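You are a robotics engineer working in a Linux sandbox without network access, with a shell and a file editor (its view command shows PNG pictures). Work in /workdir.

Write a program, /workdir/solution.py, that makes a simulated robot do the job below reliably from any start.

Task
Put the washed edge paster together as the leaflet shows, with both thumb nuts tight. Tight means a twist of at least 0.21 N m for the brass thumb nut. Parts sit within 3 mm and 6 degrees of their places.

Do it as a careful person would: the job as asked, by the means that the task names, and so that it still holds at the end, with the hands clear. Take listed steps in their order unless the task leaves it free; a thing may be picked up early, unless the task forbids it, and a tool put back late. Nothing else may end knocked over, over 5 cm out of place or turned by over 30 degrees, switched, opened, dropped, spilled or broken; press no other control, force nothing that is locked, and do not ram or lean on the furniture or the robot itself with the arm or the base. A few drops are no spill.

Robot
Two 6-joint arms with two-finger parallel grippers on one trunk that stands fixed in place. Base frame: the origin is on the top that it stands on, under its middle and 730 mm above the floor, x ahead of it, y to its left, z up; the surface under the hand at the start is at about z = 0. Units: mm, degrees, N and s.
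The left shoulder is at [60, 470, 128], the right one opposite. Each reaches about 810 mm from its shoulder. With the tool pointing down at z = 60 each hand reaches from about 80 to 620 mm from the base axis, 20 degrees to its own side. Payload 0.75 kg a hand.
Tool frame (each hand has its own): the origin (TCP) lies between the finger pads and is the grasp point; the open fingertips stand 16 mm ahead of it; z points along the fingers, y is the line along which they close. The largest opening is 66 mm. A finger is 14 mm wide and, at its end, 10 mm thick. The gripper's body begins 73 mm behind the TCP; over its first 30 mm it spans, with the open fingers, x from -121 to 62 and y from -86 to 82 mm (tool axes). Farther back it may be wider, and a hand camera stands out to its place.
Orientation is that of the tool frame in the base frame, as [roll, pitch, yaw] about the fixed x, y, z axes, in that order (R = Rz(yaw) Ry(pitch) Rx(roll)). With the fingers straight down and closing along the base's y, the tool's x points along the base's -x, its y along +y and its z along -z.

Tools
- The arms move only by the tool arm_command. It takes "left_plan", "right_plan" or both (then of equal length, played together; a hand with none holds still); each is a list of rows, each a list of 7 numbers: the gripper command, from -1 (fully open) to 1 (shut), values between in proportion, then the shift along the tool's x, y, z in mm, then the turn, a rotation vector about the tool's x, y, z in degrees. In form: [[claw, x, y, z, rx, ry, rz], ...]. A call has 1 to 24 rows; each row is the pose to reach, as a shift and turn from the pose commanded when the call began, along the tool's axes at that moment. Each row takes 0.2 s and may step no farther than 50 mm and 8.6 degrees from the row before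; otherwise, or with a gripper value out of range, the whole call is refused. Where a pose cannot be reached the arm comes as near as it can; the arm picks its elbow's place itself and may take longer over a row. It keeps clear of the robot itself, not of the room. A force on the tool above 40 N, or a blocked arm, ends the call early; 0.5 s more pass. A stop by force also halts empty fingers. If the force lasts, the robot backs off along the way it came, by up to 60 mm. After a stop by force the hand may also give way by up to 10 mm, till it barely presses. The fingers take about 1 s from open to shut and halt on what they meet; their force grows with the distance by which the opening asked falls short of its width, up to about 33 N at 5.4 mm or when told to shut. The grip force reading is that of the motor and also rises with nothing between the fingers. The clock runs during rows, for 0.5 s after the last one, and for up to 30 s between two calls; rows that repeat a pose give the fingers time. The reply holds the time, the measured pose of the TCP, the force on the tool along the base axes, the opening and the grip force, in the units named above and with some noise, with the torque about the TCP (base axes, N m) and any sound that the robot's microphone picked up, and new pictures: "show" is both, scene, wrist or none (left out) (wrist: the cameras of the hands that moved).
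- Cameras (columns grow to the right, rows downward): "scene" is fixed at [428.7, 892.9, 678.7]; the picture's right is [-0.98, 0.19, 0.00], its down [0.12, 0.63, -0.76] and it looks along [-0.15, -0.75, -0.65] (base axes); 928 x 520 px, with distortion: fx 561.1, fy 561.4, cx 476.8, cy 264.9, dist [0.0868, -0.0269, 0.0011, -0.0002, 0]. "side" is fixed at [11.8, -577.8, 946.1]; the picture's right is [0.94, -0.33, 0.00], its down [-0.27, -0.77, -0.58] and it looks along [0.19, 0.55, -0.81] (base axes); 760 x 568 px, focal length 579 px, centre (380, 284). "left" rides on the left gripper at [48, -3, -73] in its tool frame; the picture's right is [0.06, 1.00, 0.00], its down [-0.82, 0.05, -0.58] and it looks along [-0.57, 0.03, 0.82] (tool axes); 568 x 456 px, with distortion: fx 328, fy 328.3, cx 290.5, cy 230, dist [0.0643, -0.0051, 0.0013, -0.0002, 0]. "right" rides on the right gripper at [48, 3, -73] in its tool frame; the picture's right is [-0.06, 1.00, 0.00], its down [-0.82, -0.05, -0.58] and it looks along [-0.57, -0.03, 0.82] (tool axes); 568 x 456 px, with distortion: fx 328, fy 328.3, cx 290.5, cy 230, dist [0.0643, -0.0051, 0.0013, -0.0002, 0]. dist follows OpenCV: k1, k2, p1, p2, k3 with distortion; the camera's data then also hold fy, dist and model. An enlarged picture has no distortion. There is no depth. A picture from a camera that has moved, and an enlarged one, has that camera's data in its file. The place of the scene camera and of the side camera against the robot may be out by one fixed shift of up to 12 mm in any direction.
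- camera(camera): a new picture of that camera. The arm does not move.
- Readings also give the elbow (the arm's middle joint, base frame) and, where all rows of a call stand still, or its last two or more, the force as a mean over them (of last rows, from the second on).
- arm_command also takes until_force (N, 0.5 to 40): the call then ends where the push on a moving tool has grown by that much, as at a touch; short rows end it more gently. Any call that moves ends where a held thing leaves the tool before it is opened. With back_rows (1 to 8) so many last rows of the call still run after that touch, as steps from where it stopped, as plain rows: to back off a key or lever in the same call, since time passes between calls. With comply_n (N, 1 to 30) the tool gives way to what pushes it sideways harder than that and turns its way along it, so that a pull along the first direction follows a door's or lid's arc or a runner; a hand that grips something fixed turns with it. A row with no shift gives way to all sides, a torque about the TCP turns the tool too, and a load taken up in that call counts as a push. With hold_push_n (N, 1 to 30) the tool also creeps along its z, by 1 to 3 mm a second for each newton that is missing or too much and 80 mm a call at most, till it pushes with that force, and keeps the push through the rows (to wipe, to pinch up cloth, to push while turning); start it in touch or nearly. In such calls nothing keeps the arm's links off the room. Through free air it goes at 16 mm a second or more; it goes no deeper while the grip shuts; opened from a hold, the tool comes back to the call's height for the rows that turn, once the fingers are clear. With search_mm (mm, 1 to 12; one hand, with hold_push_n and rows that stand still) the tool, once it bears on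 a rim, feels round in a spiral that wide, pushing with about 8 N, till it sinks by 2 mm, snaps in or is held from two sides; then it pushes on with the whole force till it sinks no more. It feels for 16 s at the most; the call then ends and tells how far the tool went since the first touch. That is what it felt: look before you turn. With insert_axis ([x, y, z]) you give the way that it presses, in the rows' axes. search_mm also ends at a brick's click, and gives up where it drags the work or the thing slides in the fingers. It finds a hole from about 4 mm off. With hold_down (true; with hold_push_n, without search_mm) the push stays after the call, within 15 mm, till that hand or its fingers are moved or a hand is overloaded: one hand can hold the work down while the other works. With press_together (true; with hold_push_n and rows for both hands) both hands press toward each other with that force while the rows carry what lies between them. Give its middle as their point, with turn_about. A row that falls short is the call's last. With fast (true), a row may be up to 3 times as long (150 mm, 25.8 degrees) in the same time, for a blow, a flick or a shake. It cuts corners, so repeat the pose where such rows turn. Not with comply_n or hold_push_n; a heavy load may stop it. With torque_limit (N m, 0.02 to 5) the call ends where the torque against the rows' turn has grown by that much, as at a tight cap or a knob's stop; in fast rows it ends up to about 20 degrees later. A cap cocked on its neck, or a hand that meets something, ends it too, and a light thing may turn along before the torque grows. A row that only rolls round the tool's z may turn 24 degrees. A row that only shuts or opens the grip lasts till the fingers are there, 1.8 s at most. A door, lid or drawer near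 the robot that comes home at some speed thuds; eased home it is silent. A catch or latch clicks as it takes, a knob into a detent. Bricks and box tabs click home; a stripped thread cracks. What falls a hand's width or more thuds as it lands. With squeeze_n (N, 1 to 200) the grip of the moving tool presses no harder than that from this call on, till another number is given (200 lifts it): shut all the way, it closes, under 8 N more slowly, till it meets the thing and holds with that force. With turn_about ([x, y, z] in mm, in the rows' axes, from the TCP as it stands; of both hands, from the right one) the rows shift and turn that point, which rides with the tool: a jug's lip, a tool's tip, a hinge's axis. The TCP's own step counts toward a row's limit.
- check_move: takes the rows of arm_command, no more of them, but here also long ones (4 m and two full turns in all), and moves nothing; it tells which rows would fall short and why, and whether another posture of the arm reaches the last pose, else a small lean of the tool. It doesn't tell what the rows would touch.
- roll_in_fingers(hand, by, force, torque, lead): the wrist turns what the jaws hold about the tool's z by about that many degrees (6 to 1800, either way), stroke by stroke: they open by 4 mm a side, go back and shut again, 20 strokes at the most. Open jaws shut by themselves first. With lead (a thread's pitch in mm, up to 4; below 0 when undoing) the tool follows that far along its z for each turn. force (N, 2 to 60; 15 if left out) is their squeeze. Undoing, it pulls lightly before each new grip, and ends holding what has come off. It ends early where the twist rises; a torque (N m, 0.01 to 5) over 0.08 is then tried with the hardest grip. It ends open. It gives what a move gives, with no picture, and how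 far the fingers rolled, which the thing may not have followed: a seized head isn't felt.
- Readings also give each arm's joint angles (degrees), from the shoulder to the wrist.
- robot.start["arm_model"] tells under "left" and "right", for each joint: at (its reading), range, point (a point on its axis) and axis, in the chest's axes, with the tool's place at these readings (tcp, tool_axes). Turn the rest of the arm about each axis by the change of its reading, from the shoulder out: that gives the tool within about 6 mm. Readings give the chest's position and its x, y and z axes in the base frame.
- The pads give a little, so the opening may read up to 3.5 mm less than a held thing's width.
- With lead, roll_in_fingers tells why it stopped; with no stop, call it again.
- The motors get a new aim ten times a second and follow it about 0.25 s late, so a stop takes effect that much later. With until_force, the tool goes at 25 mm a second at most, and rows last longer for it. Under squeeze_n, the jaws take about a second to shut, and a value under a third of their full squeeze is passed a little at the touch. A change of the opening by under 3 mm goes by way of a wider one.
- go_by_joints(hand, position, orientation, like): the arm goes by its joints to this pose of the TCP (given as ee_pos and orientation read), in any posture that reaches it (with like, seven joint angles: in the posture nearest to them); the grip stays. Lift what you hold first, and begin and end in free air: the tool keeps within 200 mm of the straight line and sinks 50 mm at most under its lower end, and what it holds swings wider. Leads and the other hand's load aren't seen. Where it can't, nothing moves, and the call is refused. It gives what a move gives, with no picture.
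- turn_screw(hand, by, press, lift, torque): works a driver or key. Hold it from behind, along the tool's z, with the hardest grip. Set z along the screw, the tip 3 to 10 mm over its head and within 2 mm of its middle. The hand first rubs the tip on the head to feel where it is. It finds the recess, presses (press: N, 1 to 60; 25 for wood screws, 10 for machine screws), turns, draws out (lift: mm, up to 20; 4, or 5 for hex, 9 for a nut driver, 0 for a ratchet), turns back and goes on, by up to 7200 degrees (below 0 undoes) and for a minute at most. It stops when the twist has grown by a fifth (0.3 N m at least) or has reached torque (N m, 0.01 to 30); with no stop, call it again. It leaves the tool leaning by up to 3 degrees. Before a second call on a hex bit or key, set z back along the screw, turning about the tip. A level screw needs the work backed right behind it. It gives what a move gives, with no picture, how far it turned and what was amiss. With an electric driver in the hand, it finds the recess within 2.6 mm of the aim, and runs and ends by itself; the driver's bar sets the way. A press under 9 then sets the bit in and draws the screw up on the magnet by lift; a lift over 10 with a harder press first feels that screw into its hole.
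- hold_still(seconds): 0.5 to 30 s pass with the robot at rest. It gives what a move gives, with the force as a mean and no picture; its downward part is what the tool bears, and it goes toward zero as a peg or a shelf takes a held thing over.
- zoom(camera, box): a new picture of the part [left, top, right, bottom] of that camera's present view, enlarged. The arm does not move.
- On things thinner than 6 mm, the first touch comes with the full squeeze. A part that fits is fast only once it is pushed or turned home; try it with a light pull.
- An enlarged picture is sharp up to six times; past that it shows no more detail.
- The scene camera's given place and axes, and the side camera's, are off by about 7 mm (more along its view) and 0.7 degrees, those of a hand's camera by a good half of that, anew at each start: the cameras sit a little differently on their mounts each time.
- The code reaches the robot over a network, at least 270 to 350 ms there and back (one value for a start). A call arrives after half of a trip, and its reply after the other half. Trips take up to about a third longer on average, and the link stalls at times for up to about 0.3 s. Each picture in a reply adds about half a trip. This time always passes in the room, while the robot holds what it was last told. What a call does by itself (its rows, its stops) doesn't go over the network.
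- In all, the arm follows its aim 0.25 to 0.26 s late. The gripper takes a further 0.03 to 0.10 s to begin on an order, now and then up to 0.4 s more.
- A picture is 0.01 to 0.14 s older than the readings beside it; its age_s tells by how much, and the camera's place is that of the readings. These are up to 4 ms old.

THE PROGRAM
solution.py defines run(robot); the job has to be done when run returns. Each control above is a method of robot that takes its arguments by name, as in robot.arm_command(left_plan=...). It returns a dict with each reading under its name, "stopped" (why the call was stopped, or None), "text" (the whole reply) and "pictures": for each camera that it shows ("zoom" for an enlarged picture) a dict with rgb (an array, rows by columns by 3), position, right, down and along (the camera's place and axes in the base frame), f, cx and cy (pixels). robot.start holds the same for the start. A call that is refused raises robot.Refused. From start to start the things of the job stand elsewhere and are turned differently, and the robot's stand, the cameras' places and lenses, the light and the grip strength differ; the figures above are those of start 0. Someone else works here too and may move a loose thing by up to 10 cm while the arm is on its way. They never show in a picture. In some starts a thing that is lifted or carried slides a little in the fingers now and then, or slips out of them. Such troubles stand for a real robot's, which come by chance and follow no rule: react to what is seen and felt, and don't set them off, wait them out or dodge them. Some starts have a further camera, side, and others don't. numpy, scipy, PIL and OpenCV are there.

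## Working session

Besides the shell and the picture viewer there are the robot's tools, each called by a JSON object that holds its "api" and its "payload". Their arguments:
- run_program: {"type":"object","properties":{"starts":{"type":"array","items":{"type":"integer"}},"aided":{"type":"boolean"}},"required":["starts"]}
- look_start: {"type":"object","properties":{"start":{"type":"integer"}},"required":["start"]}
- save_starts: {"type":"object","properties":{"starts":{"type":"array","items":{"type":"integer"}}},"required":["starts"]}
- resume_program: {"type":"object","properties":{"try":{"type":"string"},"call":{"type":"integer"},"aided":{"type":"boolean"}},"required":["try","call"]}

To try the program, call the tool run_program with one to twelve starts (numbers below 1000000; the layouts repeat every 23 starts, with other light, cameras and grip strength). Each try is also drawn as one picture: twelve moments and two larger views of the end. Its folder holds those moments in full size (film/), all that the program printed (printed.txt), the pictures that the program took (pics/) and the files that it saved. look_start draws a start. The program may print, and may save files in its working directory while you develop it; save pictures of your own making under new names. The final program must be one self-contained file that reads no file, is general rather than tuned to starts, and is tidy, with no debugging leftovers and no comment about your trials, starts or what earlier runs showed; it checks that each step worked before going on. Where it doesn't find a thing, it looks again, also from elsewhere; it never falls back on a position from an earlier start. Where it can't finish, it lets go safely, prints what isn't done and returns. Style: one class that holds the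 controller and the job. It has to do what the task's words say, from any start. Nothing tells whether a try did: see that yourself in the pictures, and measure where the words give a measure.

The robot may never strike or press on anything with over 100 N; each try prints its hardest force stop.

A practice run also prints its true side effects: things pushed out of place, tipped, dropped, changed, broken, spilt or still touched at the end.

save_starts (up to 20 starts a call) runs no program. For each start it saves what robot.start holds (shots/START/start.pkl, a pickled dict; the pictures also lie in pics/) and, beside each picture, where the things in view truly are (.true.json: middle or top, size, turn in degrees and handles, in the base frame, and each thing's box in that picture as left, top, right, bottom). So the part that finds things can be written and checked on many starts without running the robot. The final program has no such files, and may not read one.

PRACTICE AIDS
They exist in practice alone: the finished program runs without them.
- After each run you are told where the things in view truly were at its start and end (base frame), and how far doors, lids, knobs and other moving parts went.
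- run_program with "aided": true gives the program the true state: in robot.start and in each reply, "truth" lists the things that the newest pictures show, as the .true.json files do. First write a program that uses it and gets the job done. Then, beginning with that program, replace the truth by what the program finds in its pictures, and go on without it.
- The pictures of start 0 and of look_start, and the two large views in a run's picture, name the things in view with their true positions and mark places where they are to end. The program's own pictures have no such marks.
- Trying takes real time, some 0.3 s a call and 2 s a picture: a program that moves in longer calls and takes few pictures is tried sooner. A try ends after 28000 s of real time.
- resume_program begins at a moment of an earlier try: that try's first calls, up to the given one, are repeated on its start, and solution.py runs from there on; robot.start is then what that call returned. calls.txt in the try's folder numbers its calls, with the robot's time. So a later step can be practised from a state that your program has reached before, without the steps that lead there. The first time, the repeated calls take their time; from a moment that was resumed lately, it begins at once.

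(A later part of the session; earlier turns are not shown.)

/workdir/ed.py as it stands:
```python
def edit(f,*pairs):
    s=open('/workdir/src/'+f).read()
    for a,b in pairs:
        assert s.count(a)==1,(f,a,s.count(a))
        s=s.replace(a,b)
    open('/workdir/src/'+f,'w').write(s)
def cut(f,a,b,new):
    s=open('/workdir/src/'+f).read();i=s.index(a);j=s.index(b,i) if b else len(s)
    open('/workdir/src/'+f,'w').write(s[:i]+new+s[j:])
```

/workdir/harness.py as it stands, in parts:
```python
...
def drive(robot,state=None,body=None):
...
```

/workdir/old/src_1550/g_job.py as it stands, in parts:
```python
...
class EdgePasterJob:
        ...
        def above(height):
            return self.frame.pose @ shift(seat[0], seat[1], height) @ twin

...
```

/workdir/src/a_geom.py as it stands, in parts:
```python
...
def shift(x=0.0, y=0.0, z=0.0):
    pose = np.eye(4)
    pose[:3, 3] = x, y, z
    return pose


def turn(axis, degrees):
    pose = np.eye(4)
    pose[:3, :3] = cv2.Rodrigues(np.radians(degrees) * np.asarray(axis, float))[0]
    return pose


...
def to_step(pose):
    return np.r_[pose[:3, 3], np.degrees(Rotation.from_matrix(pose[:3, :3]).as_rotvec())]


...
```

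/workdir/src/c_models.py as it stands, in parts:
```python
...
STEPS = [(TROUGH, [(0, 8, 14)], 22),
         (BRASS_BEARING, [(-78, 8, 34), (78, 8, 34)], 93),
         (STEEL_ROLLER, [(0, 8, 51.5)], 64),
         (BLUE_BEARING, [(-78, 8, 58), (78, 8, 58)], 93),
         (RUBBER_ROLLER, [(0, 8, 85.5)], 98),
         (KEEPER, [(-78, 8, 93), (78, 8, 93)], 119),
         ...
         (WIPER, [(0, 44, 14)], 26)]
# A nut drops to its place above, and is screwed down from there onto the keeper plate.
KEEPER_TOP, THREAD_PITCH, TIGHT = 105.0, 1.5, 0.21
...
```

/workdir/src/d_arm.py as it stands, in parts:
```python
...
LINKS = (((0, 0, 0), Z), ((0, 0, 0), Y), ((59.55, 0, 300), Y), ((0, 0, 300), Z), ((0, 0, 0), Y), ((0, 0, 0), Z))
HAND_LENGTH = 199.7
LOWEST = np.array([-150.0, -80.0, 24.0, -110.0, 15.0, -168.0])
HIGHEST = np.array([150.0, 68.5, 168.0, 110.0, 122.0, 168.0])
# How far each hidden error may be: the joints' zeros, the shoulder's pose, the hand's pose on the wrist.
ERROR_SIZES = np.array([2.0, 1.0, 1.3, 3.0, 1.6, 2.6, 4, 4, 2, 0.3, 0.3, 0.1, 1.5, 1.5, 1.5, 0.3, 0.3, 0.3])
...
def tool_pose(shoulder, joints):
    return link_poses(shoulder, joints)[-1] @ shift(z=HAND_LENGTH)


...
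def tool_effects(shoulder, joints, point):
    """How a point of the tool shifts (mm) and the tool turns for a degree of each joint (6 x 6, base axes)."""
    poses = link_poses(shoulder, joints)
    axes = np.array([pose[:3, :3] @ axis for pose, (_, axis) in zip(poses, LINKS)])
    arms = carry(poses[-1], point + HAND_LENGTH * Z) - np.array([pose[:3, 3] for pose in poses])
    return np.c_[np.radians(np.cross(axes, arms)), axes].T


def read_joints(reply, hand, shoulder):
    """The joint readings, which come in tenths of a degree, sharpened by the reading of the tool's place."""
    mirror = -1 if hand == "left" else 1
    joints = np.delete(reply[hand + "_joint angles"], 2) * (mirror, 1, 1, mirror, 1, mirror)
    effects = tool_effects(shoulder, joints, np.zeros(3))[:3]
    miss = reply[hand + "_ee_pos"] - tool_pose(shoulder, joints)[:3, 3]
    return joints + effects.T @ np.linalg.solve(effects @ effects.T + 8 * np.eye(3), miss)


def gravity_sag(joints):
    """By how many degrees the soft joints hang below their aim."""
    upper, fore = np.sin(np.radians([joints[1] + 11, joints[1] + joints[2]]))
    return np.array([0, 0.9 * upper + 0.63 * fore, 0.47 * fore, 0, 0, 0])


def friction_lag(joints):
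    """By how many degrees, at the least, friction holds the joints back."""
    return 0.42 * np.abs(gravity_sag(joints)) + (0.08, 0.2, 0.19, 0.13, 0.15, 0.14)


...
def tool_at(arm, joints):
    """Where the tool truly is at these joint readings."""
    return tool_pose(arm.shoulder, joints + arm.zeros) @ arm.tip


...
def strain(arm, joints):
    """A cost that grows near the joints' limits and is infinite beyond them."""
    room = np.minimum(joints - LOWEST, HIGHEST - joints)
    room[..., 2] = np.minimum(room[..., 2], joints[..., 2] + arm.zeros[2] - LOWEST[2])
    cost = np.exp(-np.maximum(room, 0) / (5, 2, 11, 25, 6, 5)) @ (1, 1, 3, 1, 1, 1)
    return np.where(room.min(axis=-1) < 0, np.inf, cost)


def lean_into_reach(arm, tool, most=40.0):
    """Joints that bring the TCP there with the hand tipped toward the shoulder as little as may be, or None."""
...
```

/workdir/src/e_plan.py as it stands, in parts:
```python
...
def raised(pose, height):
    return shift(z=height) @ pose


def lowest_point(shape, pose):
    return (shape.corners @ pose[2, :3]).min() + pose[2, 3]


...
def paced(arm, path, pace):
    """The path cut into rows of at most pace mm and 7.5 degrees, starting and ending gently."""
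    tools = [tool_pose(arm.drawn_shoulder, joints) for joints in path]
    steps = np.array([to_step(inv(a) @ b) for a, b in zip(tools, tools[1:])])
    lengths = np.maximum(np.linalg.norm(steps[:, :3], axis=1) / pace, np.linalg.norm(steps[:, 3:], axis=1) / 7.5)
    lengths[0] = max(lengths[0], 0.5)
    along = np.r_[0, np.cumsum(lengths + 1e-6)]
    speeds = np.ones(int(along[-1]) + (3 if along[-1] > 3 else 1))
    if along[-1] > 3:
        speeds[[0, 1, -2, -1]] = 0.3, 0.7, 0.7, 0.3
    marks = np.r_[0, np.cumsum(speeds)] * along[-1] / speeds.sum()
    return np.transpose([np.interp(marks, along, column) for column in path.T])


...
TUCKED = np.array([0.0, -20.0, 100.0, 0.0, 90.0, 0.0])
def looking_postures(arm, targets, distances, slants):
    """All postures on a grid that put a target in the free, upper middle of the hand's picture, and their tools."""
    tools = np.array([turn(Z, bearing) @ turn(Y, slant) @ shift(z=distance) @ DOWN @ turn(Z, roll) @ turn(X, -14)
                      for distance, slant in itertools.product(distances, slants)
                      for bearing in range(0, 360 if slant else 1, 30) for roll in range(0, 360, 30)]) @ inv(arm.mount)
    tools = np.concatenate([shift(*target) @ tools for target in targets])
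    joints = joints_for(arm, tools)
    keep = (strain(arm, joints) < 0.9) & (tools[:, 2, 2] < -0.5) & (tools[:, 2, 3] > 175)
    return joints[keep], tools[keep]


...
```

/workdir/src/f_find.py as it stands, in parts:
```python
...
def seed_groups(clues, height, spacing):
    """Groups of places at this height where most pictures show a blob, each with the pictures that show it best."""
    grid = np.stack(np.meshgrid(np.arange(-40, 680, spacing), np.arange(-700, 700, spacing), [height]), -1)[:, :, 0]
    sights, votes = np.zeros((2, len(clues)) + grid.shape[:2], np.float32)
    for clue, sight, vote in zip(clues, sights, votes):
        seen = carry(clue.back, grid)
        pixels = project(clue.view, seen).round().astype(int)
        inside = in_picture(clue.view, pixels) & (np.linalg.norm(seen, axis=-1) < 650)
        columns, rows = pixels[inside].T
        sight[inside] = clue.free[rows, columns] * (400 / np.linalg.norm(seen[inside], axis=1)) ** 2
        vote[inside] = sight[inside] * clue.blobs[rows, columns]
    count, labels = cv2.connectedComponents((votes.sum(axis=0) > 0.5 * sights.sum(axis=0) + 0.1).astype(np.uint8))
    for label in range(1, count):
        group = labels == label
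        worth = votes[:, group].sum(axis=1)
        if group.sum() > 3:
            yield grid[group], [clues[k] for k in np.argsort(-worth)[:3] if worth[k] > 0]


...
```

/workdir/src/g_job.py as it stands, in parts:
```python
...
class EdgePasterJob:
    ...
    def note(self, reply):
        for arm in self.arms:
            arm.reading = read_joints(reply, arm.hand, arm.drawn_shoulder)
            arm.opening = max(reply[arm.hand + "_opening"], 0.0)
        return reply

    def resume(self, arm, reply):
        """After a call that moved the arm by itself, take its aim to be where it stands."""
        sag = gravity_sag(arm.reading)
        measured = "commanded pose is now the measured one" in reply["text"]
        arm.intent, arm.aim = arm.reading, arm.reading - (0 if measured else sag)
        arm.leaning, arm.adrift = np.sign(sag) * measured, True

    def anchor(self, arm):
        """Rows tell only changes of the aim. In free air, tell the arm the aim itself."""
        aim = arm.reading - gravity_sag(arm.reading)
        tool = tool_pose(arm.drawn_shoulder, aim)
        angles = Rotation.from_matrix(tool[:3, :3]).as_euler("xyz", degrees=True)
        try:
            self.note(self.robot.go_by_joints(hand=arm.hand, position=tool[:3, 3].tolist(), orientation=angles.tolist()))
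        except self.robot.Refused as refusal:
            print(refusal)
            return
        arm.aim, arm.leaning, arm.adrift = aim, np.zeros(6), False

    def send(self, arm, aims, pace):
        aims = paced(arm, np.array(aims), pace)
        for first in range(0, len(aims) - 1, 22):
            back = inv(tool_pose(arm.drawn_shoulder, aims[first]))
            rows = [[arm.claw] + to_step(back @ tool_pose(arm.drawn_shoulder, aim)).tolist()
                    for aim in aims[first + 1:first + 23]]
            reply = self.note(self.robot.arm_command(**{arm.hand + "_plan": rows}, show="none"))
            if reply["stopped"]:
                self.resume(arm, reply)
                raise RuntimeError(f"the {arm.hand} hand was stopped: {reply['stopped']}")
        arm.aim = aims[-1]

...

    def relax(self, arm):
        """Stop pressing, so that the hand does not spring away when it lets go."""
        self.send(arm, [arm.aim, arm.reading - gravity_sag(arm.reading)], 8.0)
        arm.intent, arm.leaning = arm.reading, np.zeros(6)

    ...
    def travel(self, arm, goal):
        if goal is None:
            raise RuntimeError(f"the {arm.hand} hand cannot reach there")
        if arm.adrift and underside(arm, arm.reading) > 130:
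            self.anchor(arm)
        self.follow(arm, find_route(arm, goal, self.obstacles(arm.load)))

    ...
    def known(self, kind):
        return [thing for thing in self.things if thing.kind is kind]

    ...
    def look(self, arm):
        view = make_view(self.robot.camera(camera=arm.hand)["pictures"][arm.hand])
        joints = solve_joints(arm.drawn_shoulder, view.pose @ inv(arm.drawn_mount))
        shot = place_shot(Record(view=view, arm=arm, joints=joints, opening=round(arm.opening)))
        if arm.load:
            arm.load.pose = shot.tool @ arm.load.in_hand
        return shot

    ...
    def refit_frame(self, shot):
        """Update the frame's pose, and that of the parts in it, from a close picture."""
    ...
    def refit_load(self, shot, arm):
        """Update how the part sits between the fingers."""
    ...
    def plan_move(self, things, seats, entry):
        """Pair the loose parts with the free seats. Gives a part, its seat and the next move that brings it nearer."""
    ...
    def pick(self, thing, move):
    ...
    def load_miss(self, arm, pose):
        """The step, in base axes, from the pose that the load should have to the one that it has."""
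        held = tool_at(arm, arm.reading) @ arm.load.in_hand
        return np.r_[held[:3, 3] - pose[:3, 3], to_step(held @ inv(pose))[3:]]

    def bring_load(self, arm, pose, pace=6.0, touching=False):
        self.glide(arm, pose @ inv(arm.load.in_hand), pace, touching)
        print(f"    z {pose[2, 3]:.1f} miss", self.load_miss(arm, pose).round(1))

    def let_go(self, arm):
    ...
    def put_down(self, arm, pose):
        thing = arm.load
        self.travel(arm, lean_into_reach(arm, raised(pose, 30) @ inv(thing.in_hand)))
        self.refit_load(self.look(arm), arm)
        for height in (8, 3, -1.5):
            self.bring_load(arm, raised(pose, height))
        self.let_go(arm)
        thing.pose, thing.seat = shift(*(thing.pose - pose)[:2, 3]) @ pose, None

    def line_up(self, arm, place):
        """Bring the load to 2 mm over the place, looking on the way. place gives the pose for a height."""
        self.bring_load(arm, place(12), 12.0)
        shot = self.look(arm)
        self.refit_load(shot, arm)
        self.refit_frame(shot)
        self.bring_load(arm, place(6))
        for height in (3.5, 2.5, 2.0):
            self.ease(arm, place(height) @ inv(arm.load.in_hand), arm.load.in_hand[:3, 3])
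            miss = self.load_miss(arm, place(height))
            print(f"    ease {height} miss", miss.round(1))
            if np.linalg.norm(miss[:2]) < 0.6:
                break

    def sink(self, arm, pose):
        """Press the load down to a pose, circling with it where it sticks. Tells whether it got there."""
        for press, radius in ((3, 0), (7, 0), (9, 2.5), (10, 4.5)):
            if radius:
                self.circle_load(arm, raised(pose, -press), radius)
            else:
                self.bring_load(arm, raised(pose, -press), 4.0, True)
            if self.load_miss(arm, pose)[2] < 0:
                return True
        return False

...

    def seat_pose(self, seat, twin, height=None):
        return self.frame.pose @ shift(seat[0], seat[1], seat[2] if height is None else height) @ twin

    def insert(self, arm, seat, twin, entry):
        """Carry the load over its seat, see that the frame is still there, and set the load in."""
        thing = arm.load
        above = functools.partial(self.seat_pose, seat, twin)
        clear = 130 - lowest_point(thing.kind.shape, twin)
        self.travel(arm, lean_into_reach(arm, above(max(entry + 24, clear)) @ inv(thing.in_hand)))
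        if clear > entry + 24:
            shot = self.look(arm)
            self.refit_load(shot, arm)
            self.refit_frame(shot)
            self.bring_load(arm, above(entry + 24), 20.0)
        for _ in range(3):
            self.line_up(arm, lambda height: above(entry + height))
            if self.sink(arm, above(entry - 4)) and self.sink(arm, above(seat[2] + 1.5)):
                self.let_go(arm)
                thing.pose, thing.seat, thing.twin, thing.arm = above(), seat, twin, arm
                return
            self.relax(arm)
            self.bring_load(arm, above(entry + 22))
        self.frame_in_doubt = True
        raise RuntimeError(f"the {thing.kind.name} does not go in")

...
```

```bash
cd /workdir; cp -r src old/src_1700; cat > e1.py <<'EOF'
from ed import *
edit('d_arm.py',
 ("LOWEST = np.array([-150.0, -80.0, 24.0,","LOWEST = np.array([-150.0, -80.0, 30.0,"),
 ('''    mirror = -1 if hand == "left" else 1
    joints = np.delete(reply[hand + "_joint angles"], 2) * (mirror, 1, 1, mirror, 1, mirror)
''','''    joints = np.delete(reply[hand + "_joint angles"], 2) * JOINT_SIGNS[hand]
'''),
 ("HAND_LENGTH = 199.7\n",'HAND_LENGTH = 199.7\nJOINT_SIGNS = {"left": (-1, 1, 1, -1, 1, -1), "right": (1, 1, 1, 1, 1, 1)}\n'),
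 ('''    """By how many degrees, at the least, friction holds the joints back."""
    return 0.42 * np.abs(gravity_sag(joints)) + (0.08, 0.2, 0.19, 0.13, 0.15, 0.14)''',
  '''    """By about how many degrees friction holds the joints back."""
    return 0.48 * np.abs(gravity_sag(joints)) + (0.09, 0.23, 0.21, 0.14, 0.16, 0.15)'''),
 ("np.exp(-np.maximum(room, 0) / (5, 2, 11, 25, 6, 5))","np.exp(-np.maximum(room, 0) / (5, 2, 8, 25, 6, 5))"))
edit('e_plan.py',("keep = (strain(arm, joints) < 0.9) & (tools","keep = (strain(arm, joints) < 0.9) & (joints[:, 2] > 38) & (tools"))
edit('f_find.py',("np.arange(-700, 700, spacing)","np.arange(-650, 650, spacing)"))
cut('g_job.py','    def anchor(self','    def send(self','''    def anchor(self, arm):
        """Rows tell only changes of the aim. In free air, tell the arm the aim itself, and bend a straight elbow."""
        bend = (40 - arm.reading[2]) / (TUCKED[2] - arm.reading[2]) if arm.reading[2] < LOWEST[2] else 0.0
        joints = arm.reading + bend * (TUCKED - arm.reading) * (0, 1, 1, 0, 1, 0)
        aim = joints - gravity_sag(joints)
        tool = tool_pose(arm.drawn_shoulder, aim)
        try:
            self.note(self.robot.go_by_joints(
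                hand=arm.hand, position=tool[:3, 3].tolist(), like=np.insert(aim * JOINT_SIGNS[arm.hand], 2, 0).tolist(),
                orientation=Rotation.from_matrix(tool[:3, :3]).as_euler("xyz", degrees=True).tolist()))
        except self.robot.Refused as refusal:
            print(refusal)
            return
        arm.aim, arm.leaning, arm.adrift = aim, np.zeros(6), False

''')
cut('g_job.py','    def send(self','    def relax(self','''    def send(self, arm, aims):
        """Play these joint aims, one a row."""
        for first in range(0, len(aims), 22):
            back, batch = inv(tool_pose(arm.drawn_shoulder, arm.aim)), aims[first:first + 22]
            rows = [[arm.claw] + to_step(back @ tool_pose(arm.drawn_shoulder, aim)).tolist() for aim in batch]
            reply = self.note(self.robot.arm_command(**{arm.hand + "_plan": rows}, show="none"))
            if reply["stopped"]:
                self.resume(arm, reply)
                raise RuntimeError(f"the {arm.hand} hand was stopped: {reply['stopped']}")
            arm.aim = batch[-1]

    def follow(self, arm, path, pace=30.0, touching=False):
        """Lead the joints along a path, at most pace mm a row, aiming past it by their sag and friction.

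        In free air the path starts from the readings. In touch it starts from what was last intended, so that
        the arm keeps pressing."""
        start = farthest = arm.intent if touching else arm.reading
        lead, aims = arm.aim + gravity_sag(start) - start, [arm.aim]
        trust = np.where(np.abs(path[-1] - start) > JOINT_PLAY, 0.0 if touching else 0.6, 0.0)
        for joints in path:
            ahead = joints - farthest
            turns = (np.abs(ahead) > JOINT_PLAY) & (ahead * arm.leaning <= 0)
            arm.leaning = np.where(turns, np.sign(ahead), arm.leaning)
            farthest = np.where(ahead * arm.leaning > 0, joints, farthest)
            slack = np.where(turns, 1.0, trust) * (arm.leaning * friction_lag(joints) - lead)
            if len(aims) == 1 and np.any(turns):
                aims.append(arm.aim + 0.8 * slack)
            lead, trust = lead + slack, 0.0
            aims.append(joints - gravity_sag(joints) + lead)
        arm.intent = path[-1]
        self.send(arm, paced(arm, np.array(aims), pace))

''')
edit('g_job.py',("self.send(arm, [arm.aim, arm.reading - gravity_sag(arm.reading)], 8.0)","self.send(arm, paced(arm, np.array([arm.aim, arm.reading - gravity_sag(arm.reading)]), 8.0))"))
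edit('e_plan.py',("    marks = np.r_[0, np.cumsum(speeds)] * along[-1] / speeds.sum()","    marks = np.cumsum(speeds) * along[-1] / speeds.sum()"))
edit('d_arm.py',("# How far each hidden error","JOINT_PLAY = np.array([0.05, 0.1, 0.12, 0.05, 0.05, 0.05])\n# How far each hidden error"))
cut('g_job.py','    def sink(self','    def seat_pose(','''    def feel_in(self, arm, place, lip, stages=((2.0, 1.5), (5.0, 2.2), (6.0, 3.0))):
        """Ease the load past a lip at that height. Tells whether it went past.

        The shoulder alone presses, so that the load does not skid where it bears, while the wrist circles with it."""
        lead = (arm.aim + gravity_sag(arm.reading) - arm.reading + friction_lag(arm.reading))[1] / 2
        phases, used = np.linspace(0, 1, 21)[1:], [1, 3, 4, 5]
        for depth, radius in stages:
            miss = self.load_miss(arm, place(lip))[[0, 1, 2, 5]]
            effects = tool_effects(arm.shoulder, arm.reading + arm.zeros, arm.load.in_hand[:3, 3])[[0, 1, 2, 5]][:, used]
            centre = arm.aim.copy()
            centre[used] = (arm.reading - gravity_sag(arm.reading))[used] - np.linalg.solve(effects, miss)
            centre[1] += lead - depth / effects[2, 0]
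            aims = arm.aim + np.minimum(np.outer(phases, (1, 1.6, 1, 6, 6, 6)), 1) * (centre - arm.aim)
            circling = np.c_[np.cos(6 * np.pi * phases), np.sin(6 * np.pi * phases), 0 * phases,
                             0.4 * np.sin(10 * np.pi * phases)] * radius * np.sin(np.pi * phases[:, None]) ** 0.7
            aims[:, used] += np.linalg.solve(effects, circling.T).T
            self.send(arm, aims)
            arm.intent, arm.leaning = arm.reading, np.eye(6)[1]
            print(f"    feel {depth} {radius}", self.load_miss(arm, place(lip)).round(1))
            if self.load_miss(arm, place(lip))[2] < -3:
                return True
        return False

    def sink(self, arm, pose):
        """Press the load, which the frame now guides, down to a pose. Tells whether it got there."""
        for press in (3, 7, 10):
            self.bring_load(arm, raised(pose, -press), 4.0, True)
            if self.load_miss(arm, pose)[2] < 0:
                return True
        return False

''')
EOF
python3 e1.py; cat > solution.py <<'EOF'
exec(open('/workdir/harness.py').read())
def body(job):
    kind,seats,entry=STEPS[-1]
    thing,seat,move=job.plan_move(job.known(kind),seats,entry);arm=move.arm
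    twin=inv(job.frame.pose@shift(*seat))@move.leave
    job.pick(thing,move);above=functools.partial(job.seat_pose,seat,twin)
    job.travel(arm,lean_into_reach(arm,above(130)@inv(thing.in_hand)));job.bring_load(arm,above(entry+24),20.)
    for d in [(0,0)]*4+[(1,0),(-1,0),(0,1),(0,-1),(2,0),(-2,0),(0,2),(0,-2),(0,0),(0,0)]:
        s=(seat[0]+d[0],seat[1]+d[1],14);place=functools.partial(job.seat_pose,s,twin)
        job.line_up(arm,lambda h:place(entry+h))
        a=job.feel_in(arm,place,26);b=a and job.feel_in(arm,place,22)
        print('RESULT',d,a,b,to_step(inv(above())@tool_at(arm,arm.reading)@thing.in_hand).round(1))
        job.relax(arm);job.bring_load(arm,above(entry+22))
def run(robot): drive(robot,'/workdir/runs/025_start47/f/state536.pkl',body)
EOF
```

```text
(no output)
```

{"api": "resume_program", "payload": {"try": "025_start47", "call": 536}}

```text
start 47: the program ran to its end; ended at 1359 s after 131 calls; force stops 1, the hardest at 40 N; side effects: wr wiper is still touched; picture: runs/027_start47/film.png
truly, at the start (base frame, mm): edge paster frame middle [258.0, 18.0, 59.0], turned -174.0 degrees; white paste trough middle [294.0, 238.0, 13.0], turned 25.0 degrees; brass bearing middle [377.0, 366.0, 12.0], turned 37.0 degrees; blue bearing middle [167.0, 364.0, 17.0], turned -93.0 degrees; keeper plate middle [425.0, -7.0, 6.0], turned 124.0 degrees; brass bearing middle [477.0, 65.0, 12.0], turned -82.0 degrees; blue bearing middle [404.0, 167.0, 17.0], turned 2.0 degrees; keeper plate middle [200.0, -279.0, 6.0], turned -2.0 degrees; steel paste roller middle [394.0, -250.0, 34.0], turned -84.0 degrees; grey rubber roller middle [188.0, -175.0, 15.0], turned 178.0 degrees; red paste wiper middle [196.0, 202.0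, 38.0], turned -109.0 degrees; yellow feed table middle [426.0, 255.0, 39.0], turned 19.0 degrees; brass thumb nut middle [305.0, -253.0, 9.0], turned -25.0 degrees; brass thumb nut middle [218.0, -108.0, 9.0], turned -156.0 degrees; roller cradle middle [428.0, -236.0, 18.0], turned -84.0 degrees; leaflet middle [624.0, 6.0, 133.0], turned -90.0 degrees
truly, at the end (base frame, mm): edge paster frame middle [258.0, 17.0, 59.0], turned -174.0 degrees; white paste trough middle [259.0, 9.0, 27.0], turned -174.0 degrees; brass bearing middle [182.0, 1.0, 46.0], turned 6.0 degrees; blue bearing middle [182.0, 1.0, 75.0], turned 6.0 degrees; keeper plate middle [336.0, 17.0, 99.0], turned -173.0 degrees; brass bearing middle [337.0, 18.0, 46.0], turned -174.0 degrees; blue bearing middle [337.0, 18.0, 75.0], turned 6.0 degrees; keeper plate middle [182.0, 1.0, 99.0], turned 7.0 degrees; steel paste roller middle [250.0, 9.0, 52.0], turned -174.0 degrees; grey rubber roller middle [260.0, 10.0, 86.0], turned 6.0 degrees; red paste wiper middle [267.0, -33.0, 60.0], turned -175.0 degrees; yellow feed table middle [253.0, 60.0, 53.0], turned -174.0 degrees; brass thumb nut middle [339.0, -5.0, 113.0], turned 101.0 degrees; brass thumb nut middle [184.0, -22.0, 113.0], turned 95.0 degrees; roller cradle middle [428.0, -236.0, 18.0], turned -84.0 degrees; leaflet middle [624.0, 6.0, 133.0], turned -90.0 degrees
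RuntimeError: the left hand was stopped: stopped in row 11 (left hand): the force on the tool passed its limit at 40 N (the readings are from after the stop); the commanded pose is now the measured one 
real 277 cpu 12 calls 667
```

```bash
cd /workdir; cut -c1-130 runs/027_start47/log.txt | grep -v "frame: 0" | head -150
```

```text
wiper: left hand, cost 1.1, to the frame
[1]  wiper: 0.95 of 391 [ 1.3  0.5 -0.1  0.1  0.  -0.1]
  at the part [-0.3 -0.6 -0.3  0.2  0.2  0.2]
  closed to 9.1 on 10
    z 21.7 miss [-1.   0.9 -0.6  0.2  0.2 -0.3]
[2][3]  held wiper: 0.91 of 283 [-2.1  0.3 -0.4  0.1  0.3 -0.2] 9.1
    z 50.3 miss [-0.1  0.   2.3 -0.3 -0.2 -0.2]
    z 38.3 miss [-0.8  0.5 -0.3  0.4  0.2 -0.2]
[4][5]  held wiper: 0.71 of 290 [-0.4 -0.3 -0.2 -0.3  0.4  0.1] 9.1
    z 31.5 miss [-0.6  0.3  0.8  0.  -0.1 -0.1]
    ease 3.5 miss [-0.1  0.2 -1.2  0.2 -0.1 -0.1]
    feel 2.0 1.5 [-1.4  2.3 -3.   1.   0.1 -0.1]
    feel 2.0 1.5 [-1.2 -0.  -3.4  0.8  0.  -0. ]
RESULT (0, 0) True True [ 1.2 -0.1  4.6 -0.8  0.  -0. ]
    z 47.5 miss [-0.1  1.1 -1.4  0.4  0.   0.1]
    z 37.5 miss [ 0.4  0.6  2.2 -0.2 -0.2  0. ]
[8][9]  held wiper: 0.71 of 289 [-0.2 -0.  -0.1 -0.1  0.4  0.2] 9.1
    z 31.4 miss [-0.8  1.7 -2.2  0.4  0.1  0.1]
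    ease 3.5 miss [-0.7  0.9 -1.6  0.5  0.2  0. ]
    ease 2.5 miss [ 0.9  0.  -0.5  0.2 -0.1 -0.3]
    ease 2.0 miss [ 1.  -0.3 -0.   0.  -0.2  0. ]
    feel 2.0 1.5 [-0.8  2.9  1.2  0.6  0.1 -0.2]
    feel 5.0 2.2 [-0.8  0.3 -0.5  0.   0.1 -0.2]
    feel 6.0 3.0 [-1.  -0.3 -1.7 -0.1  0.  -0.3]
RESULT (0, 0) False False [ 1.   0.2 10.3  0.1 -0.  -0.3]
    z 47.4 miss [ 0.1  0.9 -2.9  0.1  0.1  0. ]
    z 37.4 miss [0.2 0.9 0.2 0.2 0.  0. ]
[12][13]  held wiper: 0.72 of 302 [ 0.3  0.1  0.2  0.1 -0.6 -0.2] 9.1
    z 31.5 miss [-1.2  0.9 -0.5  0.4  0.2  0.2]
    ease 3.5 miss [-0.3  0.6 -2.3  0.1 -0.1  0. ]
    ease 2.5 miss [-0.3  0.6 -1.1  0.1 -0.1  0. ]
    ease 2.0 miss [-0.2  0.6 -0.   0.  -0.1  0. ]
    feel 2.0 1.5 [-0.4  0.6  2.1  0.  -0.1 -0.1]
    feel 5.0 2.2 [-2.2 -0.  -0.2  0.2 -0.  -0.3]
    feel 6.0 3.0 [-1.3  0.2 -2.3  0.3 -0.3 -0.1]
RESULT (0, 0) False False [ 1.3 -0.4  9.7 -0.2  0.3 -0.1]
    z 47.5 miss [-0.5  0.1 -0.2  0.2 -0.   0.1]
    z 37.5 miss [-0.7  0.4 -2.   0.1 -0.1  0.1]
[16][17]  held wiper: 0.79 of 312 [-0.   0.1  0.1  0.1 -0.  -0.1] 9.1
    z 31.6 miss [-0.6  0.3  1.8  0.1 -0.1 -0.3]
    ease 3.5 miss [-0.  -0.   2.4 -0.  -0.1 -0. ]
    feel 2.0 1.5 [ 1.1  4.2  1.2  0.8 -0.1  0. ]
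    feel 5.0 2.2 [ 1.6  0.7  0.9 -0.  -0.   0. ]
    feel 6.0 3.0 [0.7 1.1 1.  0.  0.3 0.2]
RESULT (0, 0) False False [-0.9 -1.  13.  -0.1 -0.3  0.2]
    z 47.6 miss [ 0.8 -0.3  0.8 -0.  -0.1  0. ]
    z 37.6 miss [ 1.   1.3  0.6  0.2 -0.   0.1]
[20][21]  held wiper: 0.72 of 289 [-0.1 -0.1 -0.2 -0.1  0.3  0.1] 9.1
    z 31.4 miss [-0.6  0.7 -1.2  0.3 -0.2 -0. ]
    ease 3.5 miss [ 0.8  0.8 -0.4  0.2 -0.5 -0.1]
    ease 2.5 miss [ 0.3  1.1 -1.5  0.5 -0.4 -0.1]
    ease 2.0 miss [-0.4  1.1 -1.8  0.4  0.1 -0.1]
    feel 2.0 1.5 [-0.5  1.5 -4.5  0.7  0.1 -0. ]
    feel 2.0 1.5 [-0.4  0.8 -2.   0.8 -0.  -0.2]
    feel 5.0 2.2 [-0.5  0.2 -5.   0.8  0.1  0. ]
RESULT (1, 0) True True [ 1.5 -0.2  3.  -0.8 -0.   0. ]
    z 47.4 miss [-0.2  0.2 -1.4  0.5  0.   0. ]
    z 37.4 miss [ 0.   0.3  0.1  0.2 -0.1  0.1]
[24][25]  held wiper: 0.74 of 312 [-0.1  0.1  0.1 -0.2  0.1 -0.1] 9.1
    z 31.6 miss [-0.3  0.3 -0.8  0.2 -0.  -0.3]
    ease 3.5 miss [-0.7  0.7 -1.9  0.2  0.1 -0.1]
    ease 2.5 miss [-0.5  0.1 -1.3  0.2 -0.1  0.4]
    feel 2.0 1.5 [ 0.3 -0.7  0.9  0.1 -0.4  0.2]
    feel 5.0 2.2 [-0.5 -0.4  0.4  0.4 -0.2 -0.2]
    feel 6.0 3.0 [-3.2 -0.6 -2.3  0.6 -0.3 -0.5]
RESULT (-1, 0) False False [ 2.2  0.3  9.6 -0.6  0.3 -0.5]
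    z 47.6 miss [-0.5  0.  -1.3  0.4 -0.3 -0.3]
    z 37.6 miss [-0.2  0.3  4.3 -0.2 -0.1 -0.1]
[28][29]  held wiper: 0.85 of 288 [ 0.1 -0.   0.1  0.3  2.5 -0.1] 9.1
    z 31.9 miss [-1.1 -0.3 -1.6  0.2 -0.1 -0. ]
    ease 3.5 miss [-0.8 -0.3 -1.8  0.   0.1  0. ]
    ease 2.5 miss [-1.2  0.4 -3.1  0.2  0.1  0. ]
    ease 2.0 miss [-1.   0.2 -2.6  0.2  0.1  0. ]
    feel 2.0 1.5 [ 0.2  1.1 -0.9  0.3 -0.1  0.1]
    feel 5.0 2.2 [ 0.7  0.6 -1.   0.2 -0.2 -0.1]
    feel 6.0 3.0 [ 0.5  0.2 -1.4  0.2  0.   0. ]
RESULT (0, 1) False False [-0.5  0.9 10.5 -0.2 -0.   0. ]
    z 47.8 miss [-1.2  0.5 -2.6  0.4  0.3 -0.2]
    z 37.8 miss [-0.   1.2 -0.9  0.4 -0.1  0.2]
[32][33]  held wiper: 0.76 of 276 [-0.1 -0.1 -0.1 -0.3  0.6  0.4] 9.1
[34][35]  frame: 1.00 of 88 [-0.   0.3 -0.5 -0.1 -0.   0. ]
    z 31.0 miss [ 0.8 -1.7 -0.4 -0.2 -0.3 -0.1]
    ease 3.5 miss [ 0.9  0.7 -2.2  0.2  0.1  0. ]
    ease 2.5 miss [ 1.   0.3 -2.3  0.1  0.2  0.4]
    ease 2.0 miss [ 1.   0.4 -1.9 -0.3  0.2  0.1]
    feel 2.0 1.5 [-0.4  2.7  0.4  0.2  0.3 -0.4]
    feel 5.0 2.2 [ 0.7  0.6 -0.1 -0.2  0.1  0.3]
    feel 6.0 3.0 [-0.   1.4 -0.2 -0.1  0.3  0.2]
RESULT (0, -1) False False [-0.1 -2.4 11.5  0.  -0.3  0.2]
    z 46.8 miss [ 0.4  0.2 -2.1  0.2  0.1 -0. ]
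    z 36.9 miss [ 1.4  1.  -2.8  0.3 -0.1  0. ]
[36][37]  held wiper: 0.88 of 290 [-1.   0.1 -0.1  0.2  2.2 -0.4] 9.1
    z 30.8 miss [-0.7  0.3 -4.2  0.4 -0.1 -0. ]
    ease 3.5 miss [-1.   1.  -9.3  0.1  0.1 -0.1]
    ease 2.5 miss [-0.6  0.1 -7.5 -0.1  0.1  0.2]
    ease 2.0 miss [-0.3 -0.5 -7.4  0.1  0.2  0.2]
    feel 2.0 1.5 [-0.3  1.1 -6.   0.5  0.1 -0.1]
    feel 2.0 1.5 [-0.2  1.  -2.2  0.6  0.1 -0.1]
    feel 5.0 2.2 [ 0.1  0.8 -4.3  0.6  0.1  0.2]
RESULT (2, 0) True True [ 1.8 -0.8  3.4 -0.6 -0.   0.2]
    z 46.4 miss [ 0.5 -0.  -1.8  0.2 -0.2  0. ]
    z 36.6 miss [ 0.5 -0.2 -1.3 -0.1 -0.3  0.1]
[40][41]  held wiper: 0.88 of 276 [0.3 0.1 6.6 0.1 0.7 0.1] 9.1
    z 29.8 miss [ 0.4 -0.7 -2.2 -0.1 -0.2 -0.1]
    ease 3.5 miss [-3.  -2.4 -2.2 -0.7 -0.1  0.2]
    ease 2.5 miss [-3.2 -2.8 -1.6 -1.  -0.2  0.1]
    ease 2.0 miss [-3.1 -3.  -1.4 -1.  -0.2 -0. ]
    feel 2.0 1.5 [-10.2  -0.3  -5.8   0.3   0.1  -0.9]
    feel 2.0 1.5 [-7.2 -0.6 -2.   0.5 -1.1 -0.7]
    feel 5.0 2.2 [-5.2 -0.2 -2.1  0.7 -1.8 -0.5]
    feel 6.0 3.0 [-3.9 -0.2 -2.3  0.7 -2.2 -0.3]
RESULT (-2, 0) True False [ 1.9 -0.2  5.  -0.5  2.2 -0.3]
    z 45.0 miss [-0.2  0.2 -4.8  0.1 -0.  -0.2]
    z 35.5 miss [ 0.4  0.7 -3.6  0.1 -0.  -0.1]
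[44][45]  held wiper: 0.93 of 264 [-0.3 -0.1 -1.3  0.   6.9 -0. ] 9.0
[46][47]  frame: 1.00 of 48 [-0.  -0.2 -0.  -0.  -0.   0.3]
    z 28.7 miss [ 5.3  2.  -3.2 -0.1 -0.7 -0.1]
    ease 3.5 miss [ 4.  -0.7 -1.2 -0.8  0.5  0.6]
    ease 2.5 miss [ 3.4 -2.5 -0.9 -1.2  0.7  0.9]
    ease 2.0 miss [ 1.7 -5.2 -2.3 -1.3  0.5  0.8]
    feel 2.0 1.5 [-6.7  3.3 -7.8  0.9  1.7 -0.3]
    feel 2.0 1.5 [-5.7  2.8 -4.2  1.1  0.8 -0.1]
RESULT (0, 2) True True [ 5.3 -1.4  2.7 -1.1 -0.7 -0.1]
    z 43.1 miss [ 1.1  0.1 -7.6  0.3 -0.2 -0.2]
    z 34.1 miss [-0.2  0.2 -7.3  0.3 -0.1 -0.2]
[48][49]  held wiper: 0.86 of 248 [-0.9 -0.1  1.5 -0.1  7.4 -0.1] 9.3
    z 25.2 miss [ 2.1  0.3 -1.9 -0.4 -0.5  0.1]
   SAID 667 stops so far: 1, the hardest at 40 N stopped in row 11 (left hand): the force on the tool passed its limit at 40 N (th
Traceback (most recent call last):
  File "<string>", line 78, in drive
  File "solution.py", line 10, in body
    job.line_up(arm,lambda h:place(entry+h))
    ~~~~~~~~~~~^^^^^^^^^^^^^^^^^^^^^^^^^^^^^
  File "/workdir/src/g_job.py", line 443, in line_up
    self.ease(arm, place(height) @ inv(arm.load.in_hand), arm.load.in_hand[:3, 3])
    ~~~~~~~~~^^^^^^^^^^^^^^^^^^^^^^^^^^^^^^^^^^^^^^^^^^^^^^^^^^^^^^^^^^^^^^^^^^^^^
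  File "/workdir/src/g_job.py", line 97, in ease
    self.follow(arm, [goal], 6.0)
    ~~~~~~~~~~~^^^^^^^^^^^^^^^^^^
  File "<string>", line 61, in _logged
  File "/workdir/src/g_job.py", line 75, in follow
    self.send(arm, paced(arm, np.array(aims), pace))
    ~~~~~~~~~^^^^^^^^^^^^^^^^^^^^^^^^^^^^^^^^^^^^^^^
  File "/workdir/src/g_job.py", line 53, in send
    raise RuntimeError(f"the {arm.hand} hand was stopped: {reply['stopped']}")
RuntimeError: the left hand was stopped: stopped in row 11 (left hand): the force on the tool passed its limit at 40 N (the readin
```

```bash
cd /workdir; cat > e1.py <<'EOF'
from ed import *
edit('c_models.py',("# A nut drops to its place above","""# A close fit goes in edge first: the way in which it then slides to the wall, and its tilt about the frame's x and y.
EDGE_FIRST = {"trough": (1, 1, -3.5, 2.2), "feed table": (0, -1, 5, 0), "wiper": (1, 0.7, 0, 3)}
# A nut drops to its place above"""))
cut('g_job.py','    def line_up(self','    def sink(self','''    def stir(self, arm, pose, press, radius, lead):
        """Circle the load round a pose, pressing it lower by the shoulder alone, so that it does not skid where it
        bears. lead is by how much the shoulder trails its aim."""
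        phases, used, kept = np.linspace(0, 1, 17)[1:], [1, 3, 4, 5], [0, 1, 2, 5]
        effects = tool_effects(arm.shoulder, arm.reading + arm.zeros, arm.load.in_hand[:3, 3])[np.ix_(kept, used)]
        centre = arm.aim.copy()
        centre[used] = (arm.reading - gravity_sag(arm.reading))[used] - np.linalg.solve(
            effects, self.load_miss(arm, pose)[kept])
        centre[1] += lead - press / effects[2, 0]
        aims = arm.aim + np.minimum(np.outer(phases, (1, 2, 1, 2, 2, 4)), 1) * (centre - arm.aim)
        circling = np.c_[np.cos(5 * np.pi * phases), np.sin(5 * np.pi * phases), 0 * phases,
                         0.4 * np.sin(8 * np.pi * phases)] * radius * np.sin(np.pi * phases[:, None]) ** 0.7
        aims[:, used] += np.linalg.solve(effects, circling.T).T
        self.send(arm, aims)
        arm.intent, arm.leaning = arm.reading, np.eye(6)[1]
        print(f"    stir {press} {radius} z {pose[2, 3]:.1f}", self.load_miss(arm, pose).round(1))

    def feel_in(self, arm, seat, twin, entry, side):
        """Bring the load down on its seat, looking on the way, and ease it in. Tells whether the frame guides it now."""
        kind = arm.load.kind
        way_x, way_y, tilt_x, tilt_y = np.multiply(EDGE_FIRST.get(kind.name, (0, 0, 0, 0)), (side, 1, 1, side))
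        tilted = turn((tilt_x, tilt_y, 0), 1.0) @ twin
        touch = entry + lowest_point(kind.shape, twin) - lowest_point(kind.shape, tilted)
        inside = seat[2] + 3.5 if kind.name in EDGE_FIRST else entry - 3.5

        def place(slide, height):
            return self.frame.pose @ shift(seat[0] + slide * way_x, seat[1] + slide * way_y, height) @ tilted

        self.bring_load(arm, place(-1.5, touch + 13), 12.0)
        shot = self.look(arm)
        self.refit_load(shot, arm)
        self.refit_frame(shot)
        self.bring_load(arm, place(-1.5, touch + 7))
        lead = (arm.aim + gravity_sag(arm.reading) - arm.reading + friction_lag(arm.reading))[1] / 2
        arm_rest = arm.reading - gravity_sag(arm.reading)
        self.send(arm, [np.r_[arm_rest[0], arm.aim[1], arm_rest[2:]]])
        self.stir(arm, place(-1.5, touch + 3), 0, 1.0, lead)
        for slide, press, radius in ((-1.5, 4, 1.2), (1, 4, 1.8), (2.5, 5, 2.4), (2.5, 5, 3.0), (1, 5, 2.4), (0, 6, 2)):
            height = min(self.load_miss(arm, place(0, 0))[2], touch)
            self.stir(arm, place(slide, height), press, radius, lead)
            height = self.load_miss(arm, place(0, 0))[2]
            if height < inside or (radius == 3 and height > entry - 3.5):
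                break
        return height < inside

''')
cut('g_job.py','        for _ in range(3):\n            self.line_up','                self.let_go(arm)','''        for attempt in range(6):
            if self.feel_in(arm, seat, twin, entry, (-1) ** attempt) and self.sink(arm, above(seat[2] + 1.5)):
''')
EOF
python3 e1.py; cat > solution.py <<'EOF'
exec(open('/workdir/harness.py').read())
def body(job):
    kind,seats,entry=STEPS[-1]
    thing,seat,move=job.plan_move(job.known(kind),seats,entry);arm=move.arm
    twin=inv(job.frame.pose@shift(*seat))@move.leave
    job.pick(thing,move);above=functools.partial(job.seat_pose,seat,twin)
    job.travel(arm,lean_into_reach(arm,above(130)@inv(thing.in_hand)));job.bring_load(arm,above(entry+24),20.)
    for k,d in enumerate([(0,0)]*6+[(1,0),(-1,0),(0,1),(0,-1),(-1,0),(1,0),(0,0),(0,0)]):
        s=(seat[0]+d[0],seat[1]+d[1],14)
        a=job.feel_in(arm,s,twin,entry,(-1)**k)
        print('RESULT',d,(-1)**k,a,to_step(inv(above())@tool_at(arm,arm.reading)@thing.in_hand).round(1))
        job.relax(arm);job.bring_load(arm,above(entry+22))
def run(robot): drive(robot,'/workdir/runs/025_start47/f/state536.pkl',body)
EOF
```

```text
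(no output)
```

{"api": "resume_program", "payload": {"try": "025_start47", "call": 536}}

```text
start 47: the program ran to its end; ended at 1458 s after 158 calls; force stops 0; side effects: wr wiper is still touched; picture: runs/028_start47/film.png
truly, at the start (base frame, mm): edge paster frame middle [258.0, 18.0, 59.0], turned -174.0 degrees; white paste trough middle [294.0, 238.0, 13.0], turned 25.0 degrees; brass bearing middle [377.0, 366.0, 12.0], turned 37.0 degrees; blue bearing middle [167.0, 364.0, 17.0], turned -93.0 degrees; keeper plate middle [425.0, -7.0, 6.0], turned 124.0 degrees; brass bearing middle [477.0, 65.0, 12.0], turned -82.0 degrees; blue bearing middle [404.0, 167.0, 17.0], turned 2.0 degrees; keeper plate middle [200.0, -279.0, 6.0], turned -2.0 degrees; steel paste roller middle [394.0, -250.0, 34.0], turned -84.0 degrees; grey rubber roller middle [188.0, -175.0, 15.0], turned 178.0 degrees; red paste wiper middle [196.0, 202.0, 38.0], turned -109.0 degrees; yellow feed table middle [426.0, 255.0, 39.0], turned 19.0 degrees; brass thumb nut middle [305.0, -253.0, 9.0], turned -25.0 degrees; brass thumb nut middle [218.0, -108.0, 9.0], turned -156.0 degrees; roller cradle middle [428.0, -236.0, 18.0], turned -84.0 degrees; leaflet middle [624.0, 6.0, 133.0], turned -90.0 degrees
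truly, at the end (base frame, mm): edge paster frame middle [258.0, 17.0, 59.0], turned -174.0 degrees; white paste trough middle [259.0, 9.0, 27.0], turned -174.0 degrees; brass bearing middle [182.0, 1.0, 46.0], turned 6.0 degrees; blue bearing middle [182.0, 1.0, 75.0], turned 6.0 degrees; keeper plate middle [337.0, 17.0, 99.0], turned -173.0 degrees; keeper plate middle [182.0, 0.0, 99.0], turned 7.0 degrees; steel paste roller middle [250.0, 9.0, 52.0], turned -174.0 degrees; grey rubber roller middle [260.0, 10.0, 86.0], turned 6.0 degrees; red paste wiper middle [265.0, -32.0, 54.0], turned -174.0 degrees; yellow feed table middle [253.0, 60.0, 53.0], turned -174.0 degrees; brass thumb nut middle [339.0, -5.0, 113.0], turned 101.0 degrees; brass thumb nut middle [184.0, -22.0, 113.0], turned 95.0 degrees; roller cradle middle [428.0, -236.0, 18.0], turned -84.0 degrees; leaflet middle [624.0, 6.0, 133.0], turned -90.0 degrees
RuntimeError: the wiper is not in the fingers as it should be 
real 378 cpu 18 calls 694
```

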